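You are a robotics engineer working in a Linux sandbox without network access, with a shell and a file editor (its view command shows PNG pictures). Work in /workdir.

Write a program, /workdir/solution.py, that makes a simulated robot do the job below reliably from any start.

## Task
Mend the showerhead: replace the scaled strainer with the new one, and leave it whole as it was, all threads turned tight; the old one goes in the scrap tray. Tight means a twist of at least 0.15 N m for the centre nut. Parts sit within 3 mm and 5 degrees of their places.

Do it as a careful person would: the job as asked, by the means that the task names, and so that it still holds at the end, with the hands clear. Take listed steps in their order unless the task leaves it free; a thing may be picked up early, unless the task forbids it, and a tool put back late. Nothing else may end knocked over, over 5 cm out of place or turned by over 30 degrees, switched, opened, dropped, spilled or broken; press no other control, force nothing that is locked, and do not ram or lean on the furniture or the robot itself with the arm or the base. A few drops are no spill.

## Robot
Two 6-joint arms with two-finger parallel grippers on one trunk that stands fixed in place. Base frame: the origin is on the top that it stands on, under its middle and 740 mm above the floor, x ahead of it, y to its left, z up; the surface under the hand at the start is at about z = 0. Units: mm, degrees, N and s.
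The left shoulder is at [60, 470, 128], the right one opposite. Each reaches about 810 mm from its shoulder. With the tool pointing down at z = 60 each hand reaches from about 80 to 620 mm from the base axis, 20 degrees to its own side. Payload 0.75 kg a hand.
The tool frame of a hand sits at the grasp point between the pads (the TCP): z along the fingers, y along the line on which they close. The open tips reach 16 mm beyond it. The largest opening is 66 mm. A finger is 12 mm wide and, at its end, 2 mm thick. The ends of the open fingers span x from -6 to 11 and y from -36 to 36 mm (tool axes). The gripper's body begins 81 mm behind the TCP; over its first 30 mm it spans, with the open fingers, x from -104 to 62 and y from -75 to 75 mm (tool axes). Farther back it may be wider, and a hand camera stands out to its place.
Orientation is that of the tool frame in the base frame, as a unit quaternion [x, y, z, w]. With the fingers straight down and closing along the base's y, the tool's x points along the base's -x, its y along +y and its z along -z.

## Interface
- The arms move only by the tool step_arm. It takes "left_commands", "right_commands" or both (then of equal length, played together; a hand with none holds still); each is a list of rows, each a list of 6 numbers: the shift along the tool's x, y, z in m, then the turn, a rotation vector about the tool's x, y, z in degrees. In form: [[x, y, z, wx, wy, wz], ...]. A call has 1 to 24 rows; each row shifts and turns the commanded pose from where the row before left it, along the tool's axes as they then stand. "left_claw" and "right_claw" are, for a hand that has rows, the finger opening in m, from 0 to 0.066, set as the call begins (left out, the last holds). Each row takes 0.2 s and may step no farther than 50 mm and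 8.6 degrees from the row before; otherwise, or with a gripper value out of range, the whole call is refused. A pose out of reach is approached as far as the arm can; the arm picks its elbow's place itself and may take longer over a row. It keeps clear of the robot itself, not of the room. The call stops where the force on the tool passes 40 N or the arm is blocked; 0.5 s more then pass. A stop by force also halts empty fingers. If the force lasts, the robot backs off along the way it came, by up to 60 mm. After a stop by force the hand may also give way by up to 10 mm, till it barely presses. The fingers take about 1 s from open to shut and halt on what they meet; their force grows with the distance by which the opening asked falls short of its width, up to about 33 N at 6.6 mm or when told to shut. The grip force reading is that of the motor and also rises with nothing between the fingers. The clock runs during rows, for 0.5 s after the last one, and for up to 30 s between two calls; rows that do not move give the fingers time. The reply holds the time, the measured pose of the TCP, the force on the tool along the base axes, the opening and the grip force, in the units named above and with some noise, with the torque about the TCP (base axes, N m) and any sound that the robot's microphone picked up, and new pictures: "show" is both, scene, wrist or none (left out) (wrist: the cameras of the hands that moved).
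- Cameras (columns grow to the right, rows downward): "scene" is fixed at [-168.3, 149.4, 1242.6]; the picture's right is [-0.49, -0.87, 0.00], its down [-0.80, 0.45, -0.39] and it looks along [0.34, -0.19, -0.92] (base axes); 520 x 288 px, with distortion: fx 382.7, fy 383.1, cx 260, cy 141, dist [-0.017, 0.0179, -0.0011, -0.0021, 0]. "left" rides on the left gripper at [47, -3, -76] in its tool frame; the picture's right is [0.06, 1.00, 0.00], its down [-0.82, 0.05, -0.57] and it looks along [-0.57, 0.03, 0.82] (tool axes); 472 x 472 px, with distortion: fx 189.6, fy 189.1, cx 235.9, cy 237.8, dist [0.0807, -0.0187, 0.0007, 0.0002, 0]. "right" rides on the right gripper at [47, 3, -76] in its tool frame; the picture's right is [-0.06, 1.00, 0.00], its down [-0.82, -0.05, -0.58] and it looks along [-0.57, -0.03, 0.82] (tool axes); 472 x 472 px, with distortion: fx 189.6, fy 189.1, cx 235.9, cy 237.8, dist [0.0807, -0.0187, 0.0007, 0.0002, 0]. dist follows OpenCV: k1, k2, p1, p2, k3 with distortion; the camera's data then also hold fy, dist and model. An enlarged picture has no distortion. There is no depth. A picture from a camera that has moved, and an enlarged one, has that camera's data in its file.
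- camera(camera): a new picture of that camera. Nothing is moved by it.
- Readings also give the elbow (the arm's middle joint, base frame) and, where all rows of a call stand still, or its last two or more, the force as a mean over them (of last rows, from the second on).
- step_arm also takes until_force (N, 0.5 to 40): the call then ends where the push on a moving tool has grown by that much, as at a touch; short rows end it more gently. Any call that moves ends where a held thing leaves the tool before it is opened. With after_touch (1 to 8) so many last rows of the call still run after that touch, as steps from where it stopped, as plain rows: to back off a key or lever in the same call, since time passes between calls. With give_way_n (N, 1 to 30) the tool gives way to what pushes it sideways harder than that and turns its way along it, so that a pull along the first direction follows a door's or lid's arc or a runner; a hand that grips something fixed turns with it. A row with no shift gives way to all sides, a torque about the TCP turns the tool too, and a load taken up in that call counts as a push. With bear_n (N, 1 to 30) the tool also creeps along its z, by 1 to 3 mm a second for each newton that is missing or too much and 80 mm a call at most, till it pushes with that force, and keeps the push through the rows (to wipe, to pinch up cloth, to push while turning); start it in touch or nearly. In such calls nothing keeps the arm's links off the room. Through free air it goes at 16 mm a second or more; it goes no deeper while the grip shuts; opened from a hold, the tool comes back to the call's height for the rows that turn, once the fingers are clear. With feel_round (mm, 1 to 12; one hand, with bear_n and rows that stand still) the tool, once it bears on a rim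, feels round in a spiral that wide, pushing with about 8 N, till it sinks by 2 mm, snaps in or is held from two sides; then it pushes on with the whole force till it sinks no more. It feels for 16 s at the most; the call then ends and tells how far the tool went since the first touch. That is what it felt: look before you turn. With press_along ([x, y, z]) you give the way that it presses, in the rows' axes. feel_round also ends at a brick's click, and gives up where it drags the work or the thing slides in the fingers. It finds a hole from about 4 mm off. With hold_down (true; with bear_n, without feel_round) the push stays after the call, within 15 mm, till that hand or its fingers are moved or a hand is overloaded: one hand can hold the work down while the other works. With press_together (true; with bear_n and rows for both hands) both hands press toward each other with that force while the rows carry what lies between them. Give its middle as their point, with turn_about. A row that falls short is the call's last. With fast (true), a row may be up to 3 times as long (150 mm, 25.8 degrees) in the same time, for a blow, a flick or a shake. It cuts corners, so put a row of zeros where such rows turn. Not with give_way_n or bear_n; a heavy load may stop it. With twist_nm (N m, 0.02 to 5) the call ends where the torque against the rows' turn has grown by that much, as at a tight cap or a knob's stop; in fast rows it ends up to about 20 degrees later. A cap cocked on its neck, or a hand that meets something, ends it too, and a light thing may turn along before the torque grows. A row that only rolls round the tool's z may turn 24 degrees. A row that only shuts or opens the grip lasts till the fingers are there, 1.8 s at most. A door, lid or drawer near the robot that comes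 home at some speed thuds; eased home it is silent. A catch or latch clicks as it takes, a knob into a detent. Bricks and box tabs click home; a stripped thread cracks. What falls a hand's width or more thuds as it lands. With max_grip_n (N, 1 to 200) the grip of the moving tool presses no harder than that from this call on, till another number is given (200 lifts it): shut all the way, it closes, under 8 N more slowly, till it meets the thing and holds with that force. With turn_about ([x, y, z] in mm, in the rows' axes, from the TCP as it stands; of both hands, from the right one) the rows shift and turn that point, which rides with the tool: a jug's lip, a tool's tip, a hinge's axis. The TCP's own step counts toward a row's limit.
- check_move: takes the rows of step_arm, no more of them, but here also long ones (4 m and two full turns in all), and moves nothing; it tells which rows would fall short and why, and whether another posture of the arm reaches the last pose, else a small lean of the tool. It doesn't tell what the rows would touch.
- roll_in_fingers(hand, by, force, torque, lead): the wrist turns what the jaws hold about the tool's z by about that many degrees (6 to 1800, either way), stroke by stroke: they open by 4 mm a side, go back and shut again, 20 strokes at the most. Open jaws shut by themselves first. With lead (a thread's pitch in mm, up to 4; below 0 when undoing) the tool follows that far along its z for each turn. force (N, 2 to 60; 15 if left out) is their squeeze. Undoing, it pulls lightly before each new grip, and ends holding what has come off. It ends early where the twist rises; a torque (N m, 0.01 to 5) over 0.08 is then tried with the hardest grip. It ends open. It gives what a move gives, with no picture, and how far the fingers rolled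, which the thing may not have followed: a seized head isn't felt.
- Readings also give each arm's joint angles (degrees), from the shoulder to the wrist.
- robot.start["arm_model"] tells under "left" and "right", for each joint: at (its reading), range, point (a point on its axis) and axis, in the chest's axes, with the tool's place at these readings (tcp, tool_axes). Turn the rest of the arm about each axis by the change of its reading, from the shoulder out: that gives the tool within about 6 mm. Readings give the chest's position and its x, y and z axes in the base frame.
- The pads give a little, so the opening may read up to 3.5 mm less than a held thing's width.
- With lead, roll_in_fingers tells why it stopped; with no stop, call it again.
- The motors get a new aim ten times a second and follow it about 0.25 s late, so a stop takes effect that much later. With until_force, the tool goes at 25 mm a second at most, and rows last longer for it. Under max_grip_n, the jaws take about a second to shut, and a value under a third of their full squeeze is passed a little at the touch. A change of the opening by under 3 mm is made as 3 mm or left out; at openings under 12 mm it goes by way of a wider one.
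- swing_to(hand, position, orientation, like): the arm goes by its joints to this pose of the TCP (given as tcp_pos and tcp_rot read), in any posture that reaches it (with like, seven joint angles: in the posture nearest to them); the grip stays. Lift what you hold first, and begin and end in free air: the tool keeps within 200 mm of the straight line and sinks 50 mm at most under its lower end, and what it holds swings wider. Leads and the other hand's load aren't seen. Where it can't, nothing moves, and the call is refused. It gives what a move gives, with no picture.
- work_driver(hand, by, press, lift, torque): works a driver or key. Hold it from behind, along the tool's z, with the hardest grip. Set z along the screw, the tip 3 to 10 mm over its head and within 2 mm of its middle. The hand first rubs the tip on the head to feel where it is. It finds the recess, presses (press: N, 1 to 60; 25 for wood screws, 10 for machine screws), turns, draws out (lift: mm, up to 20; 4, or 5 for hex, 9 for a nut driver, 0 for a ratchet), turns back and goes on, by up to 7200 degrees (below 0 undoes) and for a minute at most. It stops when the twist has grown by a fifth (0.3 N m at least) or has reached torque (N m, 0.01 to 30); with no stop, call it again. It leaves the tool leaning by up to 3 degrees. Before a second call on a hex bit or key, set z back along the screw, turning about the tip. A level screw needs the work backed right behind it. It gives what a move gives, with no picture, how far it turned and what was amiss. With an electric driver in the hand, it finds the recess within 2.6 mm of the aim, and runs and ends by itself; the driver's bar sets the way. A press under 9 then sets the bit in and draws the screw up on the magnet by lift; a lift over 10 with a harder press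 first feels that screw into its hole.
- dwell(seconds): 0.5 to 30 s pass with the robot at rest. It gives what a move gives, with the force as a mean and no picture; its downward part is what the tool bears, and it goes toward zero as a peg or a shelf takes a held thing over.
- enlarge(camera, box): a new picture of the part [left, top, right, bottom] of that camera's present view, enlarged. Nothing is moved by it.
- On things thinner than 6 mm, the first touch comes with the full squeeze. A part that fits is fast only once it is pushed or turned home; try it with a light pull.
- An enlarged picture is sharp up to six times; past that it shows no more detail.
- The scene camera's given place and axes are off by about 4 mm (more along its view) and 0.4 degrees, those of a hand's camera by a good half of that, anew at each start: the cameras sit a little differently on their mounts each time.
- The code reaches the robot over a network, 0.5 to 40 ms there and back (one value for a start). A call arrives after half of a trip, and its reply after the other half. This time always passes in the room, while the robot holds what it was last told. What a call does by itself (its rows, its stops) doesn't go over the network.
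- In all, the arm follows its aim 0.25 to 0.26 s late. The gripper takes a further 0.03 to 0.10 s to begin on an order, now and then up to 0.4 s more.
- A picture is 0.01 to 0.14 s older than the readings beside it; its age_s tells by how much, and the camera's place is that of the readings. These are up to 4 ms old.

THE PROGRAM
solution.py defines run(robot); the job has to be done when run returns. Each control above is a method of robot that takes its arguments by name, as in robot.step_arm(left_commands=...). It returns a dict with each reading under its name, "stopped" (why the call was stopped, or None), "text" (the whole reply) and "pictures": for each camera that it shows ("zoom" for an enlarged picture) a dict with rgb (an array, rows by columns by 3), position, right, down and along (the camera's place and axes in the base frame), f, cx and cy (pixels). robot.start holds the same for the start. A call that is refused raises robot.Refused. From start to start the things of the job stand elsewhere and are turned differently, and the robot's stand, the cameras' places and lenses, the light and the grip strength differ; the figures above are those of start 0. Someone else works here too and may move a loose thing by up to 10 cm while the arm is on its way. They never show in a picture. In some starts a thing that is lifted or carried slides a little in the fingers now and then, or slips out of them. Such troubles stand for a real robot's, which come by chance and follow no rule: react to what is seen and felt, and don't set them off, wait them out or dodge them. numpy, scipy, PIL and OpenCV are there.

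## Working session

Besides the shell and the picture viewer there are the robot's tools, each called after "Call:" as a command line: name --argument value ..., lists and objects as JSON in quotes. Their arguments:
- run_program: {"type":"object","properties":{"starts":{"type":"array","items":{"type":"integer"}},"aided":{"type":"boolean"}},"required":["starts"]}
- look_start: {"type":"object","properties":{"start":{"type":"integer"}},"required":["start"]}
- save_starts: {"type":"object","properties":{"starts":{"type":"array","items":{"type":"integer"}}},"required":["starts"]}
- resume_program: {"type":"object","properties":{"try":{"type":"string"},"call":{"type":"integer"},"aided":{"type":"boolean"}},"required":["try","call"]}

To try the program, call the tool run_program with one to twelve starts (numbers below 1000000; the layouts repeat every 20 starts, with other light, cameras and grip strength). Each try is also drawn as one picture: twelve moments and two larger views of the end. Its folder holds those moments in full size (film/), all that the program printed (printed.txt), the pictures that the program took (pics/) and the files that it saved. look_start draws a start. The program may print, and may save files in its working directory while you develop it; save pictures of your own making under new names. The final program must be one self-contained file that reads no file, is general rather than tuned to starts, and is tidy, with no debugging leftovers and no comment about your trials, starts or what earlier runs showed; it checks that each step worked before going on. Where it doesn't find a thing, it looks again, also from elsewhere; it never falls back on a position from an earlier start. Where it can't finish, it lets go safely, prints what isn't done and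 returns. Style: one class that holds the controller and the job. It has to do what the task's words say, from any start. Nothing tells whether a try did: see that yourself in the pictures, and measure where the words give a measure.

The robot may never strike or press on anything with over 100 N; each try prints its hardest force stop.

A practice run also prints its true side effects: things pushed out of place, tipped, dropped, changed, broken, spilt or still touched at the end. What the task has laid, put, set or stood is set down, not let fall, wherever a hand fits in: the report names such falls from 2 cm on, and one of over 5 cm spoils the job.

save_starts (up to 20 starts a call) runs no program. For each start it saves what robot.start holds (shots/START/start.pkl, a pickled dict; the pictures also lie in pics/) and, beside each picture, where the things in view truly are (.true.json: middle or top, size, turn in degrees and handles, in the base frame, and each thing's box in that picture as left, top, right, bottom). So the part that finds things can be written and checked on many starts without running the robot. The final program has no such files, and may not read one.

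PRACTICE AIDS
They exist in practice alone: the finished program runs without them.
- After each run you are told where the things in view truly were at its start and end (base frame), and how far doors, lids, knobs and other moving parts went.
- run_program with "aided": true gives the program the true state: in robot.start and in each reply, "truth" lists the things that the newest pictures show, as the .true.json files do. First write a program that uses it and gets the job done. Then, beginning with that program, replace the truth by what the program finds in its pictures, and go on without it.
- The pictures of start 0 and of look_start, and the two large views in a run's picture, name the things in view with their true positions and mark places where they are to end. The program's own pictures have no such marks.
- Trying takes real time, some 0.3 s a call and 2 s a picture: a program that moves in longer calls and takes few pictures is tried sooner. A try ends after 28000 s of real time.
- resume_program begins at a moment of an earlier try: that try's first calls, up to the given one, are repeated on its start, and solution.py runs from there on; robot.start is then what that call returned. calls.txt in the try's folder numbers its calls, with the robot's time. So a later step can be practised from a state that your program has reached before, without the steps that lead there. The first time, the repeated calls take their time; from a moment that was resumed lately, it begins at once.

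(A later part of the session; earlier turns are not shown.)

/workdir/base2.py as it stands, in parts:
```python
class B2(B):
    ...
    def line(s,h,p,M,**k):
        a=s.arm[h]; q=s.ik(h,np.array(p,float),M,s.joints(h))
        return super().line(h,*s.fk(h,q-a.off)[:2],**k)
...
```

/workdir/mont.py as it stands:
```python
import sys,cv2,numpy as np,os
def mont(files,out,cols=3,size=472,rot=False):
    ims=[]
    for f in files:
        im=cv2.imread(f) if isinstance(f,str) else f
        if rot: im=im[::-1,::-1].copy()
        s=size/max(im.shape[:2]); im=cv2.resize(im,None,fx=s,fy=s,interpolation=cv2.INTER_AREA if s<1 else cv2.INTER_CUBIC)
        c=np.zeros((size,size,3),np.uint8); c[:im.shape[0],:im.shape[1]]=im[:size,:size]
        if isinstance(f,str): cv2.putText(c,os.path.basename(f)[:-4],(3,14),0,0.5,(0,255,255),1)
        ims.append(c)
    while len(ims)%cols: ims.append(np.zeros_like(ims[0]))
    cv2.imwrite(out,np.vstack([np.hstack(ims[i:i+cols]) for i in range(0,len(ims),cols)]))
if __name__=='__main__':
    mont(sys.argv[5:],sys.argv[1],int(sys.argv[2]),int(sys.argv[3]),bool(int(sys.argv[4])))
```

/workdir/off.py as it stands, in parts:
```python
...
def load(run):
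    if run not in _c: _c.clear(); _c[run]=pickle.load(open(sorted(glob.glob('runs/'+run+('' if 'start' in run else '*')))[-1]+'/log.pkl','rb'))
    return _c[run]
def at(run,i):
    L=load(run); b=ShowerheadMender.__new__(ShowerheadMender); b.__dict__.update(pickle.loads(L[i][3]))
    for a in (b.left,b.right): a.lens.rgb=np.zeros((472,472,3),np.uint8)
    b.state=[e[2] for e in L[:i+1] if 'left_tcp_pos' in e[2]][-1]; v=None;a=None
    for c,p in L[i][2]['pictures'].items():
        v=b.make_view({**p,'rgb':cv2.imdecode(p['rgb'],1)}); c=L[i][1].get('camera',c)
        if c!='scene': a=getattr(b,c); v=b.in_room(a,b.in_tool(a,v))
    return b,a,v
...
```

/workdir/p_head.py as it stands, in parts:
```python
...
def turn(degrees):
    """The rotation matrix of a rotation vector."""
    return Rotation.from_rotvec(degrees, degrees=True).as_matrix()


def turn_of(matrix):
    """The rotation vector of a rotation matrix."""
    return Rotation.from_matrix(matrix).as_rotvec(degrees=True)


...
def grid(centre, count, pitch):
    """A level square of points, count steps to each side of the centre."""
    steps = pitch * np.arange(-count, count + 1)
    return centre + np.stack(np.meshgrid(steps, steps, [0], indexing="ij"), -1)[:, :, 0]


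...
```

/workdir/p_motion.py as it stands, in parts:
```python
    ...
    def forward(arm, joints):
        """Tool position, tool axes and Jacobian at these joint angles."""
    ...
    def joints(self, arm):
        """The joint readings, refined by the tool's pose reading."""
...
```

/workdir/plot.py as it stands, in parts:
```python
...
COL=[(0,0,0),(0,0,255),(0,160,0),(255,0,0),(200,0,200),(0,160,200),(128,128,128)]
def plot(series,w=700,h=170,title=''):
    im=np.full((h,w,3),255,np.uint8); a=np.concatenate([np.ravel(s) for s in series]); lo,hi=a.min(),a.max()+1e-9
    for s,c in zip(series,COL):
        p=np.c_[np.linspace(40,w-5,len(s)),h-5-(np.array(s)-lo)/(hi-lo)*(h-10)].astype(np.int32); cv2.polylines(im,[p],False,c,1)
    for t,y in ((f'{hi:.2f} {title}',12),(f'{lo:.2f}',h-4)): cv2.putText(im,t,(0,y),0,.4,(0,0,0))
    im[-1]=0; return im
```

```bash
cd /workdir && cat p_vision.py p_find.py
```

```text
    def sample(self, view, points, pitch):
        """The colours at a grid of points, and which of the points are in the picture."""
        pixels = self.project(view, points).astype(np.float32)
        spread = pitch * view.focal[0] / np.median(norm(points - view.position))
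        rgb = cv2.GaussianBlur(view.rgb.astype(np.float32), (0, 0), max(0.7, 0.6 * spread))
        colours = cv2.remap(rgb, pixels[..., 0], pixels[..., 1], cv2.INTER_CUBIC, borderMode=cv2.BORDER_REPLICATE)
        inside = np.all((pixels > 1) & (pixels < np.array(rgb.shape[1::-1]) - 2), -1)
        return colours, inside & ((points - view.position) @ view.axes[:, 2] > 10)

    # ------------------------------------------------------------------ shapes in a picture

    def circle_votes(self, view, circles, centre, reach, pitch):
        """For each place round the centre, how well edges follow these level circles about it."""
        votes, count = 0, int(reach / pitch)
        for radius, height in circles:
            rim = int(radius / pitch) + 3
            colours, inside = self.sample(view, grid(centre + UP * height, count + rim, pitch), pitch)
            dx, dy = np.gradient(cv2.GaussianBlur(colours, (0, 0), 0.7), axis=(0, 1))
            edges = ((dx + 1j * dy) ** 2).sum(2) / ((dx * dx + dy * dy).sum(2) + 25) * inside
            offsets = grid(np.zeros(3), rim, 1.0) @ [1, 1j, 0]
            band = np.exp(-((np.abs(offsets) - radius / pitch) / 1.2) ** 2)
            kernel = band / band.sum() * np.exp(-2j * np.angle(offsets))
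            votes = votes + signal.fftconvolve(edges, kernel, "valid").real / len(circles)
        return grid(centre, count, pitch), votes

    def fit_circles(self, view, circles, guess, reach, depth=0.05):
        """The place of an upright thing with these round edges; depth is the doubt in its height."""
        pixel = norm(guess - view.position) / view.focal[0]
        places, votes = self.circle_votes(view, circles, guess, reach, max(pixel, reach / 60, 0.03 * min(circles)[0]))
        centre = places.reshape(-1, 3)[votes.argmax()]
        spokes = ring(1, 90)
        for width in (1.3, 0.8):
            steps = np.linspace(-1, 1, 33) * max(width * min(1, min(circles)[0] / 3), 2.5 * pixel)
            found = []
            for radius, height in circles:
                points = centre + UP * height + spokes[:, None] * (radius + steps)[:, None]
                colours, inside = self.sample(view, points, pixel)
                slope = norm(ndimage.gaussian_filter1d(colours, 2, axis=1, order=1, mode="nearest"))
                peak = slope.argmax(1)
                sharp = inside.all(1) & (abs(peak - 16) < 12) & (slope.max(1) * pixel / (steps[1] - steps[0]) > 3)
                found += [(*points[i, peak[i]], radius, height) for i in np.nonzero(sharp)[0]]
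            if len(found) < 20:
                return None
            found = np.array(found)
            rays = found[:, :3] - view.position

            def misses(place):
                points = view.position + rays * ((place[2] + found[:, 4] - view.position[2]) / rays[:, 2])[:, None]
                return norm((points - place)[:, :2]) - found[:, 3]

            def cost(place):
                miss = misses(place) / max(0.15, 0.5 * pixel)
                return np.r_[np.sign(miss) * np.sqrt(np.log1p(miss ** 2)), (place[2] - guess[2]) / depth]

            centre = least_squares(cost, centre).x
        share = np.sum(abs(misses(centre)) < max(0.35, pixel)) / (len(spokes) * len(circles))
        return SimpleNamespace(place=centre, axes=np.eye(3), share=share)

    @staticmethod
    def dark_spots(rgb, size):
        """The middles of the round dark spots of about this size, in pixels."""
        grey = np.log(rgb @ np.float32([0, 0.35, 0.65]) + 10)
        blob = cv2.GaussianBlur(grey, (0, 0), 2 * size) - cv2.GaussianBlur(grey, (0, 0), size)
        peaks = (blob == ndimage.maximum_filter(blob, int(3 * size) | 1)) & (blob > 0.05)
        y, x = np.array(np.nonzero(peaks[2:-2, 2:-2])) + 2
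        xx = blob[y, x + 1] + blob[y, x - 1] - 2 * blob[y, x]
        yy = blob[y + 1, x] + blob[y - 1, x] - 2 * blob[y, x]
        xy = (blob[y + 1, x + 1] + blob[y - 1, x - 1] - blob[y + 1, x - 1] - blob[y - 1, x + 1]) / 4
        dx, dy = (blob[y, x + 1] - blob[y, x - 1]) / 2, (blob[y + 1, x] - blob[y - 1, x]) / 2
        det = np.maximum(xx * yy - xy * xy, 1e-12)
        spots = np.c_[x - (yy * dx - xy * dy) / det, y - (xx * dy - xy * dx) / det]
        return spots[det > 0.17 * (xx + yy) ** 2]

    def fit_holes(self, view, part, guess, reach):
        """The pose of a drilled disc that lies about level, within reach of the guess."""
        scale = view.focal[0] / norm(guess - view.position)
        spots = self.dark_spots(view.rgb, max(0.9, part.hole * scale))
        if len(spots) < 10:
            return None
        flat = (self.on_plane(view, spots, guess[2] + part.holes[0, 2]) - guess)[:, :2]
        edges, options = np.arange(-reach, reach + 0.1, 0.5), []
        for zoom in (0.94, 0.97, 1.0, 1.03, 1.06):
            for yaw in range(-part.period // 2, part.period // 2, 2):
                model = zoom * (part.holes @ turn(UP * yaw).T)[:, :2]
                shifts = (flat[:, None] - model).reshape(-1, 2)
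                shifts = shifts[np.abs(shifts).max(1) < reach]
                votes = cv2.GaussianBlur(np.histogram2d(*shifts.T, bins=[edges, edges])[0], (0, 0), 1.6,
                                         borderType=cv2.BORDER_CONSTANT)
                shift = edges[list(np.unravel_index(votes.argmax(), votes.shape))] + 0.25
                options.append((votes.max(), model + shift, np.r_[shift, 0, 0, 0, yaw]))
        _, model, pose = max(options, key=lambda option: option[0])

        def drawn(pose):
            return self.project(view, guess + pose[:3] + part.holes @ turn(pose[3:]).T)

        misses, partners = cKDTree(flat).query(model)
        matched = misses < 2
        for limit in (1.5, 0.8, 0.5):
            if matched.sum() < 8:
                return None
            pose = least_squares(lambda p: (drawn(p) - spots[partners])[matched].ravel(), pose,
                                 loss="cauchy", f_scale=0.5, max_nfev=40).x
            misses, partners = cKDTree(spots).query(drawn(pose))
            matched = misses < limit * scale
        if matched.sum() < max(9, 0.3 * len(part.holes)) or np.median(misses[matched]) > 0.22 * scale:
            return None
        return SimpleNamespace(place=guess + pose[:3], axes=turn(pose[3:]), share=matched.mean())

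    def recognise(self, view, part, guess, reach, depth=0.05):
        """The pose of this part if the view shows it near the guess, else None."""
        if part.holes is not None:
            seen = self.fit_holes(view, part, guess, reach)
            if seen is None or abs(seen.place[2] - guess[2]) > 4 + 3 * depth:
                return None
            periods = round(wrap(heading(part.axes) - heading(seen.axes)) / part.period)
            seen.axes = seen.axes @ turn(UP * periods * part.period)
        else:
            seen = self.fit_circles(view, part.circles, guess, reach, depth)
            if seen is None or seen.share < 0.4:
                return None
        radius, weights, least = part.tint
        colours, _ = self.sample(view, seen.place + UP * part.circles[0][1] + ring(radius, 24)[None], 0.5)
        return seen if np.percentile(np.log(np.maximum(colours, 0) + 10) @ weights, 65) > least else None

    def bare_board(self, view, places, pitch):
        """Which of these places show the plain blue of the work board."""
        colours, inside = self.sample(view, places, pitch)
        logs = np.log(np.maximum(colours, 0) + 10)
        blue, green, light = logs @ [-1, 0, 1], logs @ [-0.5, 1, -0.5], logs.mean(2)
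        bluish = inside & (blue > 0.11) & (abs(green - 0.04) < 0.09) & (light > 3.6) & (light < 5.2)
        if bluish.sum() < 100:
            return bluish
        return bluish & (abs(blue - np.median(blue[bluish])) < 0.1) & (abs(light - np.median(light[bluish])) < 0.5)

    def tray_in(self, view):
        """The red tray, as far as the view shows it, or None."""
        places = grid(level(view.position, TRAY_RIM), 200, 2.0)
        colours, inside = self.sample(view, places, 2.0)
        logs = np.log(np.maximum(colours, 0) + 10)
        red = inside & (logs @ [1, -1, 0] > 0.4) & (logs @ [1, -3, 2] > 0)
        patches, count = ndimage.label(ndimage.binary_closing(red, iterations=2))
        if not count:
            return None
        points = places[patches == np.bincount(patches[patches > 0]).argmax()]
        box = cv2.minAreaRect(np.float32(points[:, :2]))
        short, long = sorted(box[1])
        if short < 30 or long > 150:
            return None
        corners = cv2.boxPoints(box)
        return SimpleNamespace(place=level(box[0], TRAY_FLOOR), whole=short > 82 and long > 102,
                               walls=np.linspace(corners, np.roll(corners, 1, 0), 14).reshape(-1, 2))

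    # ------------------------------------------------------------------ finding things

    def viewpoints(self, first):
        """Pictures from one high viewpoint after another, by this hand and then by the other."""
        for arm in (first, self.left if first is self.right else self.right):
            if arm is not first and first.part:
                return
            for x, y, yaw, lean in ((250, 130, 0, 0), (340, 200, 0, 12), (200, 280, -60, 0), (300, 40, -70, 10)):
                self.travel(arm, np.array([x, y * arm.side, 290.0]), pointing_down(yaw * arm.side, lean),
                            claw=None if arm.part else 66)
                yield arm, self.picture(arm)

    def pick_out(self, arm, view, part, centre, reach, depth):
        """Enlarge the likeliest places for a part in a wide view, till one of them shows it."""
        pitch = np.clip(reach / 200, 1.0, 2.0)
        places, votes = self.circle_votes(view, part.circles[:1], centre, reach, max(pitch, part.radius / 16))
        peaks = (votes == ndimage.maximum_filter(votes, 15)) & (votes > 0.15)
        for other in self.parts:
            if other is not part and other.place is not None and not other.fitted:
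                peaks &= apart(places, other.place) > other.radius / 2
        for place in places[peaks][np.argsort(-votes[peaks])][:5]:
            seen = self.recognise(self.look(arm, place, part.radius + 20), part, place, 14, depth)
            if seen and tilt(seen.axes) < 25:
                return seen
        return None

    def sight(self, arm, part, guess, depth=0.05):
        """Look for a part where it should be, and then all round that place."""
        seen = self.recognise(self.look(arm, guess + 8 * UP, part.radius + 14), part, guess, 12, depth)
        return seen or self.pick_out(arm, self.look(arm, guess, 170), part, guess, 130, depth)

    def search(self, first, part, z, depth):
        """Look all over the work place for a part."""
        for arm, view in self.viewpoints(first):
            seen = self.pick_out(arm, view, part, np.array([300, view.position[1], z]), 330, depth)
            if seen:
                return seen
        raise RuntimeError(f"the {part.name} is not to be seen")

    def calibrate(self, arm):
        """Find the errors of the joint readings and the camera mount from views of the spray plate."""
        views, guess = [], level(self.head, self.plate.seat)
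        spread = np.array([0.4, 0.3, 0.3, 2, 2, 2, 3, 3, 4, 0.3, 0.3, 0.3, 40, 40, 0.3, 100])
        unknown = np.zeros(16)

        def misfit(x):
            errors = []
            for joints, place, axes in views:
                tcp, tool, _ = self.forward(arm, joints + np.radians(x[:6]))
                lens = tool @ turn(x[9:12]) @ arm.lens.axes
                face, noise = lens @ axes, norm(place) / 600
                errors.append((tcp + tool @ (arm.lens.position + x[6:9]) + lens @ place - guess - x[12:15]) / noise)
                errors.append(np.r_[np.degrees(face[:2, 2]), wrap(heading(face) - x[15], 60)] * 3 / noise)
            return np.r_[np.ravel(errors), x / spread]

        for distance, lean, swing, roll in ((190, 30, -40, 0), (190, 30, 40, 0), (150, 35, 0, 80), (150, 35, 0, -80),
                                            (110, 45, 0, 0), (110, 10, 0, 0), (60, 0, 0, 120), (60, 0, 0, 0),
                                            (60, 0, 0, -120)):
            plate = guess + unknown[12:15]
            axes = pointing_down(self.bearing(arm, plate) + swing, lean) @ turn(-UP * roll)
            position = plate - axes[:, 2] * distance
            if (arm is self.helper and lean == 0) or not self.reaches(arm, position, axes):
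                continue
            self.travel(arm, position, axes, claw=66)
            seen = self.sight(arm, self.plate, plate, depth=8)
            if seen is None:
                continue
            if len(views) > 2 and apart(seen.place, plate) > 10:
                raise RuntimeError("the showerhead has moved")
            lens = self.in_room(arm, arm.lens)
            views.append((self.joints(arm), lens.axes.T @ (seen.place - lens.position), lens.axes.T @ seen.axes))
            unknown[15] = wrap(heading(seen.axes), 60)
            unknown = least_squares(misfit, unknown).x
            arm.offsets, arm.mount = np.radians(unknown[:6]), unknown[6:12]
        self.debug("cal", arm.name, len(views), unknown, misfit(unknown)[:-16].reshape(-1, 6))
        if len(views) < 3 or np.abs(misfit(unknown)).max() > 8:
            raise RuntimeError(f"the views of the {arm.name} camera don't agree")
        self.head = level(guess + unknown[12:15], 0)

    def see_head(self, arm):
        """Refine the place of the stud from where the hand is. False if it isn't there."""
        view = self.look(arm, level(self.head, 100), 56)
        if self.plate.fitted:
            seen = self.recognise(view, self.plate, level(self.head, self.plate.seat), 8)
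            if seen:
                self.plate.axes = seen.axes
        else:
            seen = self.fit_circles(view, [(49, 0), (52, 0)], level(self.head, BOWL_RIM), 8)
            seen = seen if seen and seen.share > 0.25 else None
        if seen and not self.nut.fitted:
            stud = self.fit_circles(view, [(2, 0)], level(seen.place, STUD_TOP), 2)
            self.debug("head", seen, stud)
            seen = stud if stud and stud.share > 0.5 and apart(stud.place, seen.place) < 1.5 else seen
        if seen:
            self.head = level(seen.place, 0)
        return seen is not None

    def visit_head(self, axes, opening):
        """Bring the empty main hand over the showerhead, wherever that stands now."""
        arm = self.main
        self.travel(arm, self.overhead(arm, self.head, axes), axes, claw=opening)
        if self.see_head(arm):
            return
        for _, view in self.viewpoints(arm):
            places, votes = self.circle_votes(view, [(50, 0)], level(self.head, BOWL_RIM), 200, 2.0)
            self.head = level(places.reshape(-1, 3)[votes.argmax()], 0)
            if self.reaches(arm, self.overhead(arm, self.head, axes), axes):
                self.travel(arm, self.overhead(arm, self.head, axes), axes, claw=opening)
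                if self.see_head(arm):
                    return
        raise RuntimeError("the showerhead is not within reach")

    def find_tray(self):
        for arm, view in self.viewpoints(self.right):
            tray = self.tray_in(view)
            if tray is None:
                continue
            axes = pointing_down(self.bearing(arm, tray.place), 12)
            position = tray.place - 190 * axes[:, 2] - 30 * axes[:, 0]
            if self.reaches(arm, position, axes):
                self.travel(arm, position, axes)
                tray = self.tray_in(self.picture(arm))
            if tray and tray.whole:
                self.tray = tray
                return
        raise RuntimeError("the scrap tray is not to be seen")

    def free_spot(self, part, arms):
        """A bare spot on the board where each of these hands can set and take the part upright."""
        places = grid(level(self.head, BOARD), 80, 4.0)
        bare = np.zeros(places.shape[:2], bool)
        wish = self.head + [-60, 170 * self.main.side * (len(arms) == 1), 0]
        for _, view in self.viewpoints(arms[0]):
            bare |= self.bare_board(view, places, 4.0)
            room = 4.0 * ndimage.distance_transform_edt(ndimage.median_filter(bare, 3))
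            if np.any(room > 20):
                self.far_edge = max(self.far_edge, (places[..., 0] + room)[room > 20].max())
            for x, y, radius, _ in self.obstacles(part):
                room = np.minimum(room, apart(places, level([x, y], 0)) - radius - 8)
            good = (room > max(part.radius, 24) + 8)[::3, ::3]
            spots = places[::3, ::3][good]
            for spot in spots[np.argsort(apart(spots, wish))]:
                if all(200 < apart(spot, arm.points[0]) < 545 and
                       self.stance(arm, part, spot, self.grasp(part), 10) is not None
                       for arm in arms):
                    return spot
        raise RuntimeError(f"there is no room for the {part.name} on the board")
```

```bash
cd /workdir && cat p_hand.py p_job.py
```

```text
    # ------------------------------------------------------------------ handling parts

    def obstacles(self, part):
        """All that is in the way of a hand with this part, as x, y, radius and top of upright cylinders."""
        things = [(*self.head[:2], 62, 28), (*self.head[:2], 53, BOWL_RIM + 1), (*self.head[:2], 14, 122),
                  (-20, 0, 50, 1000)]
        things += [(*other.place[:2], other.radius, other.place[2] + 17) for other in self.parts
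                   if other is not part and other.place is not None and not other.fitted]
        if self.tray:
            things += [(x, y, 3, TRAY_RIM) for x, y in self.tray.walls]
        return np.array(things)

    def clearance(self, points, part):
        """How near these points come to an obstacle, or to the leaflet that leans behind the board."""
        things = self.obstacles(part)
        gaps = np.maximum(norm(points[:, None, :2] - things[:, :2]) - things[:, 2], points[:, 2:] - things[:, 3])
        return min(gaps.min(), (self.far_edge + 15 + 0.45 * points[:, 2] - points[:, 0]).min())

    @staticmethod
    def grasp(part, lean=0.0):
        """The hold that a hand with this lean gets on a part."""
        axes = pointing_down(0, lean).T
        return SimpleNamespace(axes=axes, offset=[part.bias, 0, PAD] - axes @ UP * (part.pads + lean / 20))

    def stance(self, arm, part, place, hold, margin=3):
        """The roomiest tool axes with which this hold has the part upright at a place, or None."""
        options = []
        for swing in range(-150, 151, 15):
            axes = turn(UP * (self.bearing(arm, place) + swing - heading(hold.axes.T))) @ hold.axes.T
            room = self.clearance(place + (GRIPPER - hold.offset) @ axes.T, part)
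            if room > margin:
                options.append((abs(swing) / 20 - min(room, 20), axes))
        for _, axes in sorted(options, key=lambda option: option[0]):
            position = place - axes @ hold.offset
            if self.reaches(arm, position + 45 * UP, axes) and self.reaches(arm, self.overhead(arm, position, axes), axes):
                return axes
        return None

    def choose_grasp(self, part, places, arms, leans=(0, 12, 24, 36)):
        """The hand and hold with the least lean that serve at all these places, or None."""
        for margin in (10, 3):
            for lean in leans:
                for arm in arms:
                    hold = self.grasp(part, lean)
                    if all(self.stance(arm, part, place, hold, margin) is not None for place in places):
                        return arm, hold
        return None

    def held_at(self, arm):
        tcp, tool = self.pose(arm)
        return tcp + tool @ arm.hold.offset

    def holding(self, arm):
        return arm.part is not None and -9 < self.gap(arm) - arm.part.width < 4

    def grip(self, arm, part, force=None):
        """Shut the fingers on a part that is between them."""
        self.jaws(arm, 0, force or part.force)
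        if abs(self.gap(arm) - part.width) > 3:
            raise RuntimeError(f"the fingers missed the {part.name}")
        tcp, tool = self.pose(arm)
        arm.part, arm.hold = part, SimpleNamespace(axes=tool.T @ part.axes, offset=tool.T @ (part.place - tcp) * [1, 0, 1])

    def release(self, arm):
        """Open the fingers and note where the part was left."""
        part = arm.part
        part.place, part.axes = self.held_at(arm), turn(UP * heading(self.pose(arm)[1] @ arm.hold.axes))
        arm.part = None
        self.jaws(arm, part.opening)

    def check_hold(self, arm):
        """See how the part sits in the fingers now."""
        part, (tcp, tool) = arm.part, self.pose(arm)
        if not self.holding(arm):
            raise RuntimeError(f"the {part.name} has slipped out of the fingers")
        guess, part.axes = self.held_at(arm), tool @ arm.hold.axes
        view = self.look(arm, guess + 8 * UP, part.radius + 8)
        seen = self.recognise(view, part, guess, 8, 0.05 if part is self.nut else 3)
        self.debug("hold", part.name, arm.hold.offset, seen and (tool.T @ (seen.place - tcp), turn_of(seen.axes), seen.share))
        if seen is None:
            raise RuntimeError(f"the {part.name} sits askew in the fingers")
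        arm.hold.offset = tool.T @ (seen.place - tcp)
        if part.holes is not None:
            arm.hold.axes = tool.T @ seen.axes
        if part is self.nut:
            arm.hold.offset[1] = 0

    def note_place(self, part, seen):
        """Note where a loose part lies: on the table, on the board or in the tray."""
        in_tray = self.tray is not None and apart(seen.place, self.tray.place) < 50
        ground = TRAY_FLOOR if in_tray else BOARD if seen.place[2] > 0.35 * BOARD else 0.0
        part.place, part.axes = level(seen.place, ground), turn(UP * heading(seen.axes))

    def locate(self, part):
        """Look for a loose part if its place isn't known."""
        if part.place is None:
            self.note_place(part, self.search(self.left if part is self.new else self.main, part, BOARD, 5))

    def confirm(self, arm, part):
        """Look at a loose part from where the hand is; it must be about where it was."""
        before, part.place = part.place, None
        seen = self.sight(arm, part, before, depth=1 if part is self.nut else 4)
        self.debug("confirm", part.name, before, seen)
        if seen:
            self.note_place(part, seen)
        if seen is None or apart(part.place, before) > 15:
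            raise RuntimeError(f"the {part.name} is not where it was")

    def take(self, arm, part, hold):
        """Pick up a loose part."""
        axes = self.stance(arm, part, part.place, hold)
        for above in (45, 20):
            self.travel(arm, part.place + above * UP - axes @ hold.offset, axes, claw=part.opening)
            self.confirm(arm, part)
        self.settle(arm, part.place + 16 * UP, axes, hold.offset, across=2.0, height=5.0)
        self.settle(arm, part.place, axes, hold.offset, across=0.9)
        self.grip(arm, part)
        self.move(arm, self.pose(arm)[0] + 12 * UP, step=4.0, free=False)
        self.check_hold(arm)

    def lower(self, arm, place, axes):
        """Lower the held part gently till it rests, which has to be at the place."""
        height = self.held_at(arm)[2] - place[2]
        while height > 7:
            self.move(arm, place + max(3.0, height - 14) * UP - axes @ arm.hold.offset, axes, step=3.0, free=False)
            before, height = height, self.held_at(arm)[2] - place[2]
            if height > before - 1:
                break
        for _ in range(2):
            if height > -0.5:
                self.nudge(arm, -UP * min(height + 1.5, 8.0), free=False)
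                height = self.held_at(arm)[2] - place[2]
        self.debug("lowered", arm.part.name, self.held_at(arm) - place)
        if height > 3:
            raise RuntimeError(f"the {arm.part.name} does not go all the way down")

    def set_down(self, arm, place):
        """Set the held part down on the board or in the tray."""
        part = arm.part
        for above in (32, 16):
            axes = self.stance(arm, part, place, arm.hold, margin=0)
            if axes is None:
                raise RuntimeError(f"there is no way to set the {part.name} down")
            self.travel(arm, place + above * UP - axes @ arm.hold.offset, axes)
            self.check_hold(arm)
        self.lower(arm, place, axes)
        self.release(arm)
        self.move(arm, self.pose(arm)[0] + 35 * UP, axes, step=5.0)
        self.confirm(arm, part)

    def lift_off(self, part):
        """Take the uppermost part off the stud."""
        arm, hold = self.main, self.grasp(part)
        axes = pointing_down(self.bearing(arm, self.head))
        self.visit_head(axes, part.opening)
        part.place = level(self.head, part.seat)
        if part.holes is not None:
            seen = self.recognise(self.look(arm, part.place, part.radius + 8), part, part.place, 5)
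            if seen:
                part.axes = turn(UP * heading(seen.axes))
                part.yaw = heading(seen.axes) if part.yaw is None else part.yaw
        self.settle(arm, part.place + 16 * UP, axes, hold.offset, across=2.0, height=5.0)
        self.settle(arm, part.place, axes, hold.offset, across=0.8)
        self.grip(arm, part)
        self.draw_up(axes)

    def draw_up(self, axes):
        """Draw the held part up the stud and clear of it."""
        arm = self.main
        self.move(arm, level(self.head, STUD_TOP + 8) - axes @ arm.hold.offset, axes, step=2.5, free=False)
        self.check_hold(arm)
        arm.part.fitted = False

    def slip_on(self, yaw, seat):
        """Slip the held part over the stud and down to this height, with the tool at about this yaw."""
        arm = self.main
        for offset in [np.zeros(3)] * 4 + list(ring(0.8, 4)) + list(ring(1.6, 6)):
            for _ in range(2):
                axes = turn(UP * (yaw - heading(arm.hold.axes.T))) @ arm.hold.axes.T
                if apart(self.held_at(arm), self.head) > 5:
                    self.travel(arm, level(self.head, STUD_TOP + 12) - axes @ arm.hold.offset, axes)
                    self.check_hold(arm)
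            mouth = level(self.head, STUD_TOP) + offset
            self.settle(arm, mouth + 3 * UP, axes, arm.hold.offset, across=0.5, height=1.5)
            for _ in range(3):
                self.debug("slip", arm.part.name, self.held_at(arm) - mouth)
                self.nudge(arm, mouth - 4.5 * UP - self.held_at(arm), free=False)
                if self.held_at(arm)[2] < STUD_TOP - 2.8:
                    break
            self.check_hold(arm)
            if self.held_at(arm)[2] < STUD_TOP - 2.5 and apart(self.held_at(arm), self.head) < 2.5:
                arm.part.fitted = True
                self.lower(arm, level(mouth, seat), axes)
                return
            self.nudge(arm, UP * (STUD_TOP + 3 - self.held_at(arm)[2]), free=False)
            self.check_hold(arm)
        raise RuntimeError(f"the {arm.part.name} does not go on the stud")

    def let_go(self):
        """Leave whatever a hand holds in a safe place."""
        for arm in (self.left, self.right):
            part = arm.part
            if part is None:
                if self.gap(arm) < 41 or self.pose(arm)[0][2] < TRAVEL - 10:
                    self.jaws(arm, 55)
            elif not self.holding(arm):
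                arm.part = part.place = None
                self.jaws(arm, part.opening)
            elif part.fitted:
                if part is not self.nut:
                    self.move(arm, self.pose(arm)[0] + UP * (part.seat - self.held_at(arm)[2]), step=3.0, free=False)
                self.release(arm)
            else:
                self.set_down(arm, self.free_spot(part, [arm]))
            self.rise(arm)

    # ------------------------------------------------------------------ the centre nut

    def torque(self):
        """The twist that the main hand gives, clockwise from above."""
        return self.state[self.main.name + "_ft_torque"][2]

    def grip_nut(self, swing, force):
        """Grip the nut on its thread, with the wrist so far anticlockwise of its middle."""
        arm, nut = self.main, self.nut
        axes, offset = pointing_down(self.bearing(arm, self.head) + swing), self.grasp(nut).offset
        if apart(self.pose(arm)[0], self.head) > 10:
            self.visit_head(axes, nut.opening)
        roll = swing - wrap(heading(self.pose(arm)[1]) - self.bearing(arm, self.head))
        if abs(roll) > 3:
            self.twist(arm, roll, pace=23.0, claw=nut.opening)
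        if not self.see_head(arm):
            self.visit_head(axes, nut.opening)
        nut.place = level(self.head, self.nut_height)
        self.settle(arm, nut.place, axes, offset, across=0.8, height=1.2)
        self.grip(arm, nut, force)

    def unscrew(self):
        """Undo the nut stroke by stroke till a light pull lifts it, and take it off."""
        arm = self.main
        for _ in range(24):
            self.grip_nut(-STROKE / 2, 30)
            self.twist(arm, 20, pace=4.0)
            self.twist(arm, STROKE - 20, rise=4.0)
            self.nut_height = min(self.nut_height + LEAD * STROKE / 360, THREAD_START)
            self.debug("unscrewed", self.nut_height, self.held_at(arm) - self.head, self.gap(arm))
            if self.nut_height > THREAD_START - 0.1:
                tcp, tool = self.pose(arm)
                arm.hold.offset[2] = tcp[2] - THREAD_START
                self.nudge(arm, 3.5 * UP, free=False)
                if self.pose(arm)[0][2] > tcp[2] + 2:
                    self.draw_up(pointing_down(heading(tool)))
                    return
            self.release(arm)
        raise RuntimeError("the centre nut does not come off")

    def screw(self, pace):
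        """One clockwise stroke with a light push. False if it ended on a rising twist."""
        arm = self.main
        self.nudge(arm, -1.0 * UP, free=False)
        roll = self.joints(arm)[5]
        free = self.twist(arm, -STROKE, pace=pace, twist_nm=0.15)
        self.nut_height = max(self.nut_height - LEAD * abs(self.joints(arm)[5] - roll) / (2 * np.pi), self.nut.seat)
        if free:
            self.idle_torques.append(self.torque())
        self.debug("screwed", free, self.nut_height, self.held_at(arm) - self.head, self.gap(arm), self.torque())
        self.release(arm)
        return free

    def start_nut(self):
        """Set the nut on the stud and give it its first stroke."""
        if not self.nut.fitted:
            self.fetch(self.nut)
            self.slip_on(self.bearing(self.main, self.head) + STROKE / 2, THREAD_START)
            self.screw(12.0)

    def tighten(self):
        """Run the nut down with a light grip, then tighten it in small steps by the measured twist."""
        arm = self.main
        for _ in range(24):
            self.grip_nut(STROKE / 2, 12)
            if self.screw(20.0 if self.nut_height > self.nut.seat + 1.2 else 5.0):
                continue
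            self.grip_nut(0, 33)
            idle = max(np.median(self.idle_torques or [0.0]), 0.0)
            for _ in range(40):
                self.twist(arm, -1.2)
                self.debug("tight", self.torque(), idle, np.degrees(arm.aim - self.joints(arm))[5], self.gap(arm))
                if self.torque() > idle + TIGHT:
                    self.release(arm)
                    self.rise(arm)
                    return
            self.release(arm)
        raise RuntimeError("the centre nut does not get tight")

    # ------------------------------------------------------------------ the job

    def survey(self):
        """Find the showerhead, calibrate both arms on it, and find the tray and the new strainer."""
        for arm in (self.left, self.right):
            arm.offsets, arm.mount = np.zeros(6), np.zeros(6)
        self.head = level(self.search(self.right, self.plate, self.plate.seat, 8).place, 0)
        self.main, self.helper = (self.left, self.right) if self.head[1] > 0 else (self.right, self.left)
        self.calibrate(self.helper)
        if self.head[1] * self.main.side < 0:
            self.main, self.helper = self.helper, self.main
            self.calibrate(self.helper)
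        self.calibrate(self.main)

    def take_stock(self):
        """Make sure of the tray and the new strainer before anything is taken apart."""
        self.find_tray()
        self.free_spot(self.new, [self.left])
        self.bring_near(self.new)

    def bring_near(self, part):
        """See to it that a loose part lies where the main hand can take it upright."""
        self.locate(part)
        if self.stance(self.main, part, part.place, self.grasp(part), margin=6) is not None:
            return
        choice = self.choose_grasp(part, [part.place], [self.main, self.helper])
        if choice is None:
            part.place = None
            raise RuntimeError(f"the {part.name} is out of reach")
        arm, hold = choice
        spot = self.free_spot(part, [arm] if arm is self.main else [arm, self.main])
        self.take(arm, part, hold)
        self.set_down(arm, spot)

    def fetch(self, part):
        self.bring_near(part)
        self.take(self.main, part, self.grasp(part))

    def remove(self, part):
        """Take a part off the showerhead and lay it on the board."""
        if part.fitted:
            spot = self.free_spot(part, [self.main])
            if part is self.nut:
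                self.unscrew()
            else:
                self.lift_off(part)
            self.set_down(self.main, spot)
        self.locate(part)

    def scrap(self):
        """Take the old strainer out and lay it in the tray, by way of the board if that is too far."""
        old = self.old
        self.find_tray()
        if old.fitted:
            direct = self.stance(self.main, old, self.tray.place, self.grasp(old)) is not None
            spot = self.tray.place if direct else self.free_spot(old, [self.main, self.helper])
            self.lift_off(old)
            self.set_down(self.main, spot)
        self.locate(old)
        if apart(old.place, self.tray.place) > 40:
            choice = self.choose_grasp(old, [old.place, self.tray.place], [self.right, self.left])
            if choice is None:
                raise RuntimeError("the scrap tray is out of reach")
            self.take(choice[0], old, choice[1])
            self.set_down(choice[0], self.tray.place)

    def refit(self, part):
        """Put a part on the stud, turned as it was, and see that it sits."""
        arm = self.main
        if not part.fitted:
            self.visit_head(pointing_down(self.bearing(arm, self.head)), part.opening)
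            self.fetch(part)
            yaw = self.bearing(arm, self.head)
            if part.yaw is not None:
                swing = wrap(part.yaw + heading(arm.hold.axes.T) - yaw)
                yaw += swing if abs(swing) < 160 else wrap(swing, part.period)
            self.slip_on(yaw, part.seat)
            self.release(arm)
            self.move(arm, self.overhead(arm, self.head, self.pose(arm)[1]), step=5.0)

    def attempt(self, step, *arguments):
        """Do a step; after a mishap, let go safely and take it up again."""
        for _ in range(5):
            try:
                self.let_go()
                step(*arguments)
                return True
            except RuntimeError as mishap:
                print(f"Trouble: {mishap}.")
        return False

    def steps(self):
        return [("find the showerhead", self.survey),
                ("find the tray and the new strainer", self.take_stock),
                ("undo the centre nut", self.remove, self.nut),
                ("take off the spray plate", self.remove, self.plate),
                ("take out the water spreader", self.remove, self.spreader),
                ("lay the scaled strainer in the tray", self.scrap),
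                ("fit the new strainer", self.refit, self.new),
                ("refit the water spreader", self.refit, self.spreader),
                ("refit the spray plate", self.refit, self.plate),
                ("start the centre nut", self.start_nut),
                ("tighten the centre nut", self.tighten)]

    def mend(self):
        steps = self.steps()
        while steps and self.attempt(*steps[0][1:]):
            steps.pop(0)
        for arm in (self.left, self.right):
            self.attempt(self.withdraw, arm)
        print("Not done: " + "; ".join(step[0] for step in steps) + "." if steps else "The showerhead is mended.")
```

```bash
cd /workdir && cat mk.py dev.py jall.py show.py seq.py off.py
```

```text
import sys,pickle,base64,glob
# mk.py job.py [rundir call]
s=''.join(open(f).read() for f in open('parts.txt').read().split())+open('dev.py').read()+open(sys.argv[1]).read()
if len(sys.argv)>2:
    L=pickle.load(open(sorted(glob.glob('runs/'+sys.argv[2]+'*'))[-1]+'/log.pkl','rb')); s=s.replace('STATE=None','STATE=%r'%base64.b64encode(L[int(sys.argv[3])][3]))
open('solution.py','w').write(s)

import pickle, contextlib, traceback, base64, sys
np.set_printoptions(suppress=True,precision=2,linewidth=200)
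STATE=None
def fmt(x):
    if isinstance(x,SimpleNamespace): return '<%s %s %.2f>'%(x.place,turn_of(x.axes).round(1) if tilt(x.axes)>0 else '',x.share)
    if isinstance(x,float): return '%.2f'%x
    if isinstance(x,tuple): return '('+' '.join(map(fmt,x))+')'
    return str(x)
class Dev(ShowerheadMender):
    def __init__(s,robot):
        s.log=[]
        if STATE:
            s.__dict__.update(pickle.loads(base64.b64decode(STATE))); s.robot=robot; s.state=robot.start
            for a in (s.left,s.right): a.lens.rgb=np.zeros((472,472,3),np.uint8)
            for p,z in zip(s.parts,PARTS.values()): vars(p).update(z)
        else: super().__init__(robot)
        s.note('start',{},robot.start)
    def debug(s,*a): print('  ',len(s.log)-1,*map(fmt,a))
    def note(s,n,k,r):
        r=dict(r); r['pictures']={c:{**p,'rgb':cv2.imencode('.jpg',p['rgb'],[1,95,cv2.IMWRITE_JPEG_SAMPLING_FACTOR,cv2.IMWRITE_JPEG_SAMPLING_FACTOR_444])[1]} for c,p in (r.get('pictures') or {}).items()}
        keep=[a.lens.rgb for a in (s.left,s.right)]
        s.left.lens.rgb=s.right.lens.rgb=None
        s.log.append((n,k,r,pickle.dumps({k:v for k,v in s.__dict__.items() if k not in('log','robot','state')})))
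        s.left.lens.rgb,s.right.lens.rgb=keep
    def call(s,n,**k):
        r=super().call(n,**k); s.note(n,k,r)
        x={k:v for k,v in r.items() if not k.startswith(('left_','right_','chest','stopped in')) and 'allow' not in k and k not in('truth','text','time','pictures') and v}
        if x: print('  #',len(s.log)-1,x)
        return r
    def attempt(s,step,*a):
        print('==',len(s.log)-1,'t',s.state['time'],step.__name__,*[x.name for x in a])
        def wrapped(*a):
            try: step(*a)
            except RuntimeError as e:
                where=' '.join(f.name for f in traceback.extract_tb(e.__traceback__)[1:]); print('!!',len(s.log)-1,where); print(len(s.log)-1,where,':',e,file=REAL); raise
        return super().attempt(wrapped,*a)
    def say(s,a,tag=''):
        p,M=s.pose(a); h=a.name
        print(len(s.log)-1,tag,'p',p.round(1),'tilt',np.degrees(M[:2,2]).round(1),'yaw %.1f'%heading(M),'lag',np.degrees(a.aim-s.joints(a)).round(1),'F',s.state[h+'_force'],s.state[h+'_ft_torque'][2],'gap',s.gap(a))
    def tr(s,*names):
        for _,_,r,_ in s.log[::-1]:
            if r.get('truth'):
                for t in r['truth']:
                    if 'centre' in t and (any(n in t['name'] for n in names) or not names): print('    ',t['name'],t['centre'],t['size'],t['yaw'],t['tilt'],t['foot_top_z'])
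                return
def run(robot):
    global REAL
    b=Dev(robot); REAL=sys.stdout
    with open('out.txt','w') as f, contextlib.redirect_stdout(f):
        try: job(b)
        except Exception: traceback.print_exc(file=f)
        finally: pickle.dump(b.log,open('log.pkl','wb'))
    print(open('out.txt').read().splitlines()[-1][:200])
def job(b): b.mend()
import sys,pickle,glob,cv2
from mont import mont
d=sorted(glob.glob('runs/*'+sys.argv[1]))[-1]; L=pickle.load(open(d+'/log.pkl','rb')); cols=int(sys.argv[2]); size=int(sys.argv[3]); sel=sys.argv[4:]
ims=[]
for i,e in enumerate(L):
    if sel and not any((int(x.split(':')[0])<=i<=int(x.split(':')[-1])) for x in sel): continue
    for k,p in (e[2].get('pictures') or {}).items():
        im=p['rgb']
        if im.ndim==1: im=cv2.imdecode(im,1)
        im=im[::-1,::-1,::-1].copy() if im.shape[0]==im.shape[1] else im[:,:,::-1].copy()
        cv2.putText(im,str(i),(3,26),0,1,(0,255,255),2); ims.append(im)
print(d,len(ims)); mont(ims,'pics/m.png',cols,size)
import sys
from off import *
run=sys.argv[1]; L=load(run)
for i in range(int(sys.argv[2]),min(int(sys.argv[3]),len(L))):
    n,k,r,_=L[i]
    if n!='step_arm': print(i,n); continue
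    b,_,_=at(run,i); a=b.left if 'left_commands' in k else b.right; p,M=b.pose(a); h=a.name
    print(i,h[0],len(k[h+'_commands']),'t%.1f'%r['time'],'p',p.round(1),'tilt',np.degrees(M[:2,2]).round(1),'yaw %.0f'%heading(M),'q',np.degrees(b.joints(a)),'lag',np.degrees(a.aim-b.joints(a)).round(1),'play',np.degrees(a.play).round(1),'F',r[h+'_force'],'gap',b.gap(a))
import pickle,glob,cv2,numpy as np
exec(''.join(open(f).read() for f in open('parts.txt').read().split()))
np.set_printoptions(suppress=True,precision=2,linewidth=200)
from mont import mont
_c={}
def load(run):
    if run not in _c: _c.clear(); _c[run]=pickle.load(open(sorted(glob.glob('runs/'+run+('' if 'start' in run else '*')))[-1]+'/log.pkl','rb'))
    return _c[run]
def at(run,i):
    L=load(run); b=ShowerheadMender.__new__(ShowerheadMender); b.__dict__.update(pickle.loads(L[i][3]))
    for a in (b.left,b.right): a.lens.rgb=np.zeros((472,472,3),np.uint8)
    b.state=[e[2] for e in L[:i+1] if 'left_tcp_pos' in e[2]][-1]; v=None;a=None
    for c,p in L[i][2]['pictures'].items():
        v=b.make_view({**p,'rgb':cv2.imdecode(p['rgb'],1)}); c=L[i][1].get('camera',c)
        if c!='scene': a=getattr(b,c); v=b.in_room(a,b.in_tool(a,v))
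    return b,a,v
def top(b,v,c,half,res,circles=()):
    g=np.arange(-half,half+1e-6,res); X,Y=np.meshgrid(g,g)
    u=b.project(v,np.stack([c[0]-Y,c[1]-X,np.full_like(X,c[2])],-1)).astype(np.float32)
    im=cv2.remap(v.rgb,u[...,0],u[...,1],cv2.INTER_CUBIC)[:,:,::-1].copy()
    for r in circles:
        for p in ring(r,36): cv2.circle(im,(int(round((p[0]+half)/res)),int(round((p[1]+half)/res))),1,(0,0,255),-1)
    return im
```

```bash
cd /workdir && ls runs && cat lag.py && cat runs/015_start1/out.txt | head -120
```

```text
002_start0
003_start0
004_start1
004_start14
004_start5
005_start1
005_start5
006_start1
007_start0
008_start0
009_start0
010_start0
011_start0
012_start0
013_start0
014_start0
015_start0
015_start1
015_start4
015_start7
import pickle,sys
from vis import *
from base1 import *
for f,h in (('runs/004_start1','left'),('runs/004_start5','right'),('runs/004_start14','left'),('runs/003_start0','right')):
    L=pickle.load(open(f+'/log.pkl','rb')); b=B(NS(start=L[0][2])); p,M=b.pose(h); q0=b.joints(h); D=[]
    for n,k,r,a in L[1:150]:
        if n!='step_arm' or h+'_commands' not in k: continue
        for row in k[h+'_commands']: p=p+M@row[:3]*1000; M=M@turn(np.radians(row[3:]))
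        b.st=r; q=b.joints(h); qc=b.ik(h,p,M,q)
        if qc is not None: D.append(np.degrees([qc-q,q-q0]))
        q0=q
    D=np.array(D); print(f)
    for j in range(6):
        s=''
        for part in np.array_split(D,2):
            for sg in (1,-1):
                v=part[(part[:,1,j]*sg>.12)&(abs(part[:,1,j])<4),0,j]; s+='  %+d: %5.2f±%.2f (%2d)'%(sg,np.median(v) if len(v) else 0,v.std() if len(v) else 0,len(v))
            s+=' |'
        print(j,s)
== 0 t 0.0 survey
   22 cal right 6 [ 0.01  0.11 -0.24  1.29 -1.2   3.89 -3.16  0.26  2.68  0.09 -0.27  0.08 10.35  8.06  0.01  0.72] [[ 0.42  0.51  0.05  0.31 -0.03  0.31]
 [-0.2  -0.18 -0.15 -0.03 -0.13 -0.25]
 [ 0.24 -0.11  0.4   0.02 -0.09  0.06]
 [ 0.03  0.05 -0.97  0.19  0.04  0.2 ]
 [-0.44 -0.02  0.17 -0.69 -0.54 -0.37]
 [ 0.07 -0.15  0.41  0.89  0.42  0.11]]
   45 cal left 9 [-0.    0.05  0.15 -0.88  0.25  0.23 -0.37  1.75 -0.98 -0.16 -0.04 -0.02 -1.06 -0.81 -0.02  0.2 ] [[-0.13  1.11 -1.33  0.22  0.5  -0.07]
 [ 0.5  -0.22  0.85 -0.85  0.47  0.47]
 [ 0.18  0.03  0.06 -0.44 -0.22 -0.08]
 [-0.42 -0.76  0.32  0.29  0.51 -0.55]
 [-0.12  0.08 -0.02 -0.78  0.86  0.05]
 [ 0.29  0.53 -0.08  0.5   0.03  0.07]
 [ 0.25 -0.09 -0.62  1.31  0.59  0.08]
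 [-0.35 -0.14  0.37  0.99 -0.31  0.01]
 [-0.07 -0.23  0.29 -0.13 -0.27 -0.01]]
== 45 t 91.6 take_stock
== 58 t 115.1 remove centre nut
   76 unscrewed 104.75 [ -0.19   0.02 104.47] 24.30
   90 unscrewed 105.50 [  0.23   0.26 105.2 ] 24.30
   105 unscrewed 106.25 [  0.33   0.49 106.34] 25.50
   114 unscrewed 107.00 [  0.03   0.36 106.04] 24.70
   126 unscrewed 107.75 [  0.67   1.   107.74] 24.30
   135 unscrewed 108.50 [  0.64   0.29 108.11] 25.50
   151 unscrewed 109.25 [  0.02   0.02 109.04] 24.30
   160 unscrewed 110.00 [  0.11   0.4  109.24] 25.10
   178 unscrewed 110.00 [ -0.12  -0.11 110.65] 25.50
   193 unscrewed 110.00 [  0.31  -0.05 109.52] 25.50
   210 unscrewed 110.00 [  0.13   0.06 110.6 ] 25.50
   213 hold centre nut [-1.06 -0.   24.31] ([-0.96  0.53 24.29] [0. 0. 0.] 0.78)
   216 hold centre nut [-0.96  0.   24.29] ([-1.12 -0.32 24.32] [0. 0. 0.] 0.60)
   218 hold centre nut [-1.12  0.   24.32] ([-1.2  -0.01 24.35] [0. 0. 0.] 0.61)
   221 lowered centre nut [ 0.   -2.59 -0.42]
   225 confirm centre nut [259.17 181.17  10.58] <[258.22 181.03  11.97]  0.68>
== 225 t 341.3 remove spray plate
   232 head <[316.18  12.77  89.96] [0.1 0.  2. ] 0.93> <[316.16  12.84 115.01]  0.63>
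   246 hold spray plate [ 5.17  0.   22.15] ([ 5.18 -0.2  22.44] [-0.32 -0.35  7.72] 0.71)
   250 hold spray plate [ 5.18 -0.2  22.44] ([ 5.13 -0.07 22.2 ] [-0.27  0.43 96.08] 0.69)
   252 hold spray plate [ 5.13 -0.07 22.2 ] ([ 5.17  0.1  22.08] [-0.46  0.17 96.09] 0.69)
   255 lowered spray plate [ 0.55 -0.94 -0.25]
   259 confirm spray plate [380.56 123.79  10.75] <[380.4  123.28  10.96] [ 0.1  0.1 96. ] 0.90>
== 259 t 386.2 remove water spreader
   266 head <[316.22  12.52  93.92]  0.85> <[316.19  12.53 115.01]  0.57>
   277 hold water spreader [ 5.38  0.   26.49] ([ 5.75 -0.31 25.93] [0.78 0.4  7.85] 0.67)
   280 hold water spreader [ 5.75 -0.31 25.93] ([ 5.9  -0.12 25.9 ] [-0.92 -1.51 49.59] 0.54)
   282 hold water spreader [ 5.9  -0.12 25.9 ] ([ 5.94 -0.05 26.07] [-0.41 -0.2  49.95] 0.58)
   285 lowered water spreader [-0.72  0.24 -0.07]
   289 confirm water spreader [235.44 113.08  10.93] <[235.61 113.19  11.34] [-0.2  0.1 49.8] 1.00>
== 289 t 428.3 scrap
!! 315 scrap free_spot
Trouble: there is no room for the scaled strainer on the board.
!! 337 scrap free_spot
Trouble: there is no room for the scaled strainer on the board.
!! 359 scrap free_spot
Trouble: there is no room for the scaled strainer on the board.
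!! 381 scrap free_spot
Trouble: there is no room for the scaled strainer on the board.
!! 403 scrap free_spot
Trouble: there is no room for the scaled strainer on the board.
== 403 t 666.9 withdraw left
== 403 t 666.9 withdraw right
Not done: lay the scaled strainer in the tray; fit the new strainer; refit the water spreader; refit the spray plate; start the centre nut; tighten the centre nut.
```

```bash
cd /workdir && cat > dr.py <<'E'
import sys
from off import *
import matplotlib; matplotlib.use('Agg'); import matplotlib.pyplot as plt
def ik(b,a,p,M,q):
    q=q.copy()
    for _ in range(30):
        t,T,J=b.forward(a,q); e=np.r_[p-t,np.radians(turn_of(M@T.T))]
        if abs(e).max()<1e-5: break
        s=np.linalg.lstsq(J,e,rcond=None)[0]; q+=s*min(1,.3/abs(s).max())
    return q
def series(run,h):
    L=load(run); b,_,_=at(run,0); a=getattr(b,h); q0=b.joints(a); p,M,_=b.forward(a,q0); D=[]
    for i,(n,k,r,st) in enumerate(L):
        if n!='step_arm' or h+'_commands' not in k: continue
        for row in k[h+'_commands']: p=p+M@row[:3]*1000; M=M@turn(row[3:])
        b.state=r; q=b.joints(a)
        if r['stopped']: p,M,_=b.forward(a,q)
        qc=ik(b,a,p,M,q); D.append((i,qc,q,q0,p.copy(),b.forward(a,q)[0])); q0=q
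    return D
if __name__=='__main__':
    D=series(sys.argv[1],sys.argv[2]); I=np.array([d[0] for d in D]); lag=np.degrees([d[1]-d[2] for d in D]); mv=np.degrees([d[2]-d[3] for d in D])
    f,ax=plt.subplots(7,1,figsize=(16,14))
    for j in range(6):
        ax[j].plot(I,lag[:,j],'-',color='0.7'); ax[j].scatter(I,lag[:,j],c=np.where(mv[:,j]>.05,'r',np.where(mv[:,j]<-.05,'b','k')),s=14); ax[j].grid(); ax[j].set_ylabel('j%d'%j)
    ax[6].plot(I,[d[4]-d[5] for d in D]); ax[6].grid()
    plt.tight_layout(); plt.savefig('pics/m.png',dpi=80)
E
python3 -c "import matplotlib; print(matplotlib.__version__)"; cat plot.py; python3 dr.py 015_start1 left
```

```text
import numpy as np,cv2
COL=[(0,0,0),(0,0,255),(0,160,0),(255,0,0),(200,0,200),(0,160,200),(128,128,128)]
def plot(series,w=700,h=170,title=''):
    im=np.full((h,w,3),255,np.uint8); a=np.concatenate([np.ravel(s) for s in series]); lo,hi=a.min(),a.max()+1e-9
    for s,c in zip(series,COL):
        p=np.c_[np.linspace(40,w-5,len(s)),h-5-(np.array(s)-lo)/(hi-lo)*(h-10)].astype(np.int32); cv2.polylines(im,[p],False,c,1)
    for t,y in ((f'{hi:.2f} {title}',12),(f'{lo:.2f}',h-4)): cv2.putText(im,t,(0,y),0,.4,(0,0,0))
    im[-1]=0; return imTraceback (most recent call last):
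  File "<string>", line 1, in <module>
    import matplotlib; print(matplotlib.__version__)
    ^^^^^^^^^^^^^^^^^
ModuleNotFoundError: No module named 'matplotlib'
Traceback (most recent call last):
  File "/workdir/dr.py", line 3, in <module>
    import matplotlib; matplotlib.use('Agg'); import matplotlib.pyplot as plt
    ^^^^^^^^^^^^^^^^^
ModuleNotFoundError: No module named 'matplotlib'
```

```bash
cd /workdir && cat >> plot.py <<'E'

def scat(x,y,cols=None,w=1300,h=150,title='',line=True,rng=None):
    im=np.full((h,w,3),255,np.uint8); x=np.array(x,float); y=np.array(y,float); lo,hi=rng or (y.min(),y.max()+1e-9)
    X=50+(x-x.min())/(x.max()-x.min()+1e-9)*(w-60); Y=h-6-(y-lo)/(hi-lo)*(h-12); p=np.c_[X,Y].astype(np.int32)
    if lo<0<hi: z=int(h-6-(0-lo)/(hi-lo)*(h-12)); cv2.line(im,(50,z),(w,z),(200,200,200))
    if line: cv2.polylines(im,[p],False,(190,190,190),1)
    for i,q in enumerate(p): cv2.circle(im,tuple(map(int,q)),2,COL[cols[i]] if cols is not None else (0,0,0),-1)
    for t,yy in ((f'{hi:.2f} {title}  x {x.min():.1f}..{x.max():.1f}',12),(f'{lo:.2f}',h-4)): cv2.putText(im,t,(0,yy),0,.4,(0,0,0))
    im[-1]=0; return im
E
python3 - <<'E'
s=open('/workdir/dr.py').read()
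s=s.replace("import matplotlib; matplotlib.use('Agg'); import matplotlib.pyplot as plt","from plot import *")
s=s[:s.index("    f,ax=plt")]+"    cv2.imwrite('pics/m.png',np.vstack([scat(I,lag[:,j],np.where(mv[:,j]>.05,1,np.where(mv[:,j]<-.05,3,0)),title='j%d'%j) for j in range(6)]))\n"
open('/workdir/dr.py','w').write(s)
E
python3 dr.py 015_start1 left
```

```text
(no output)
```

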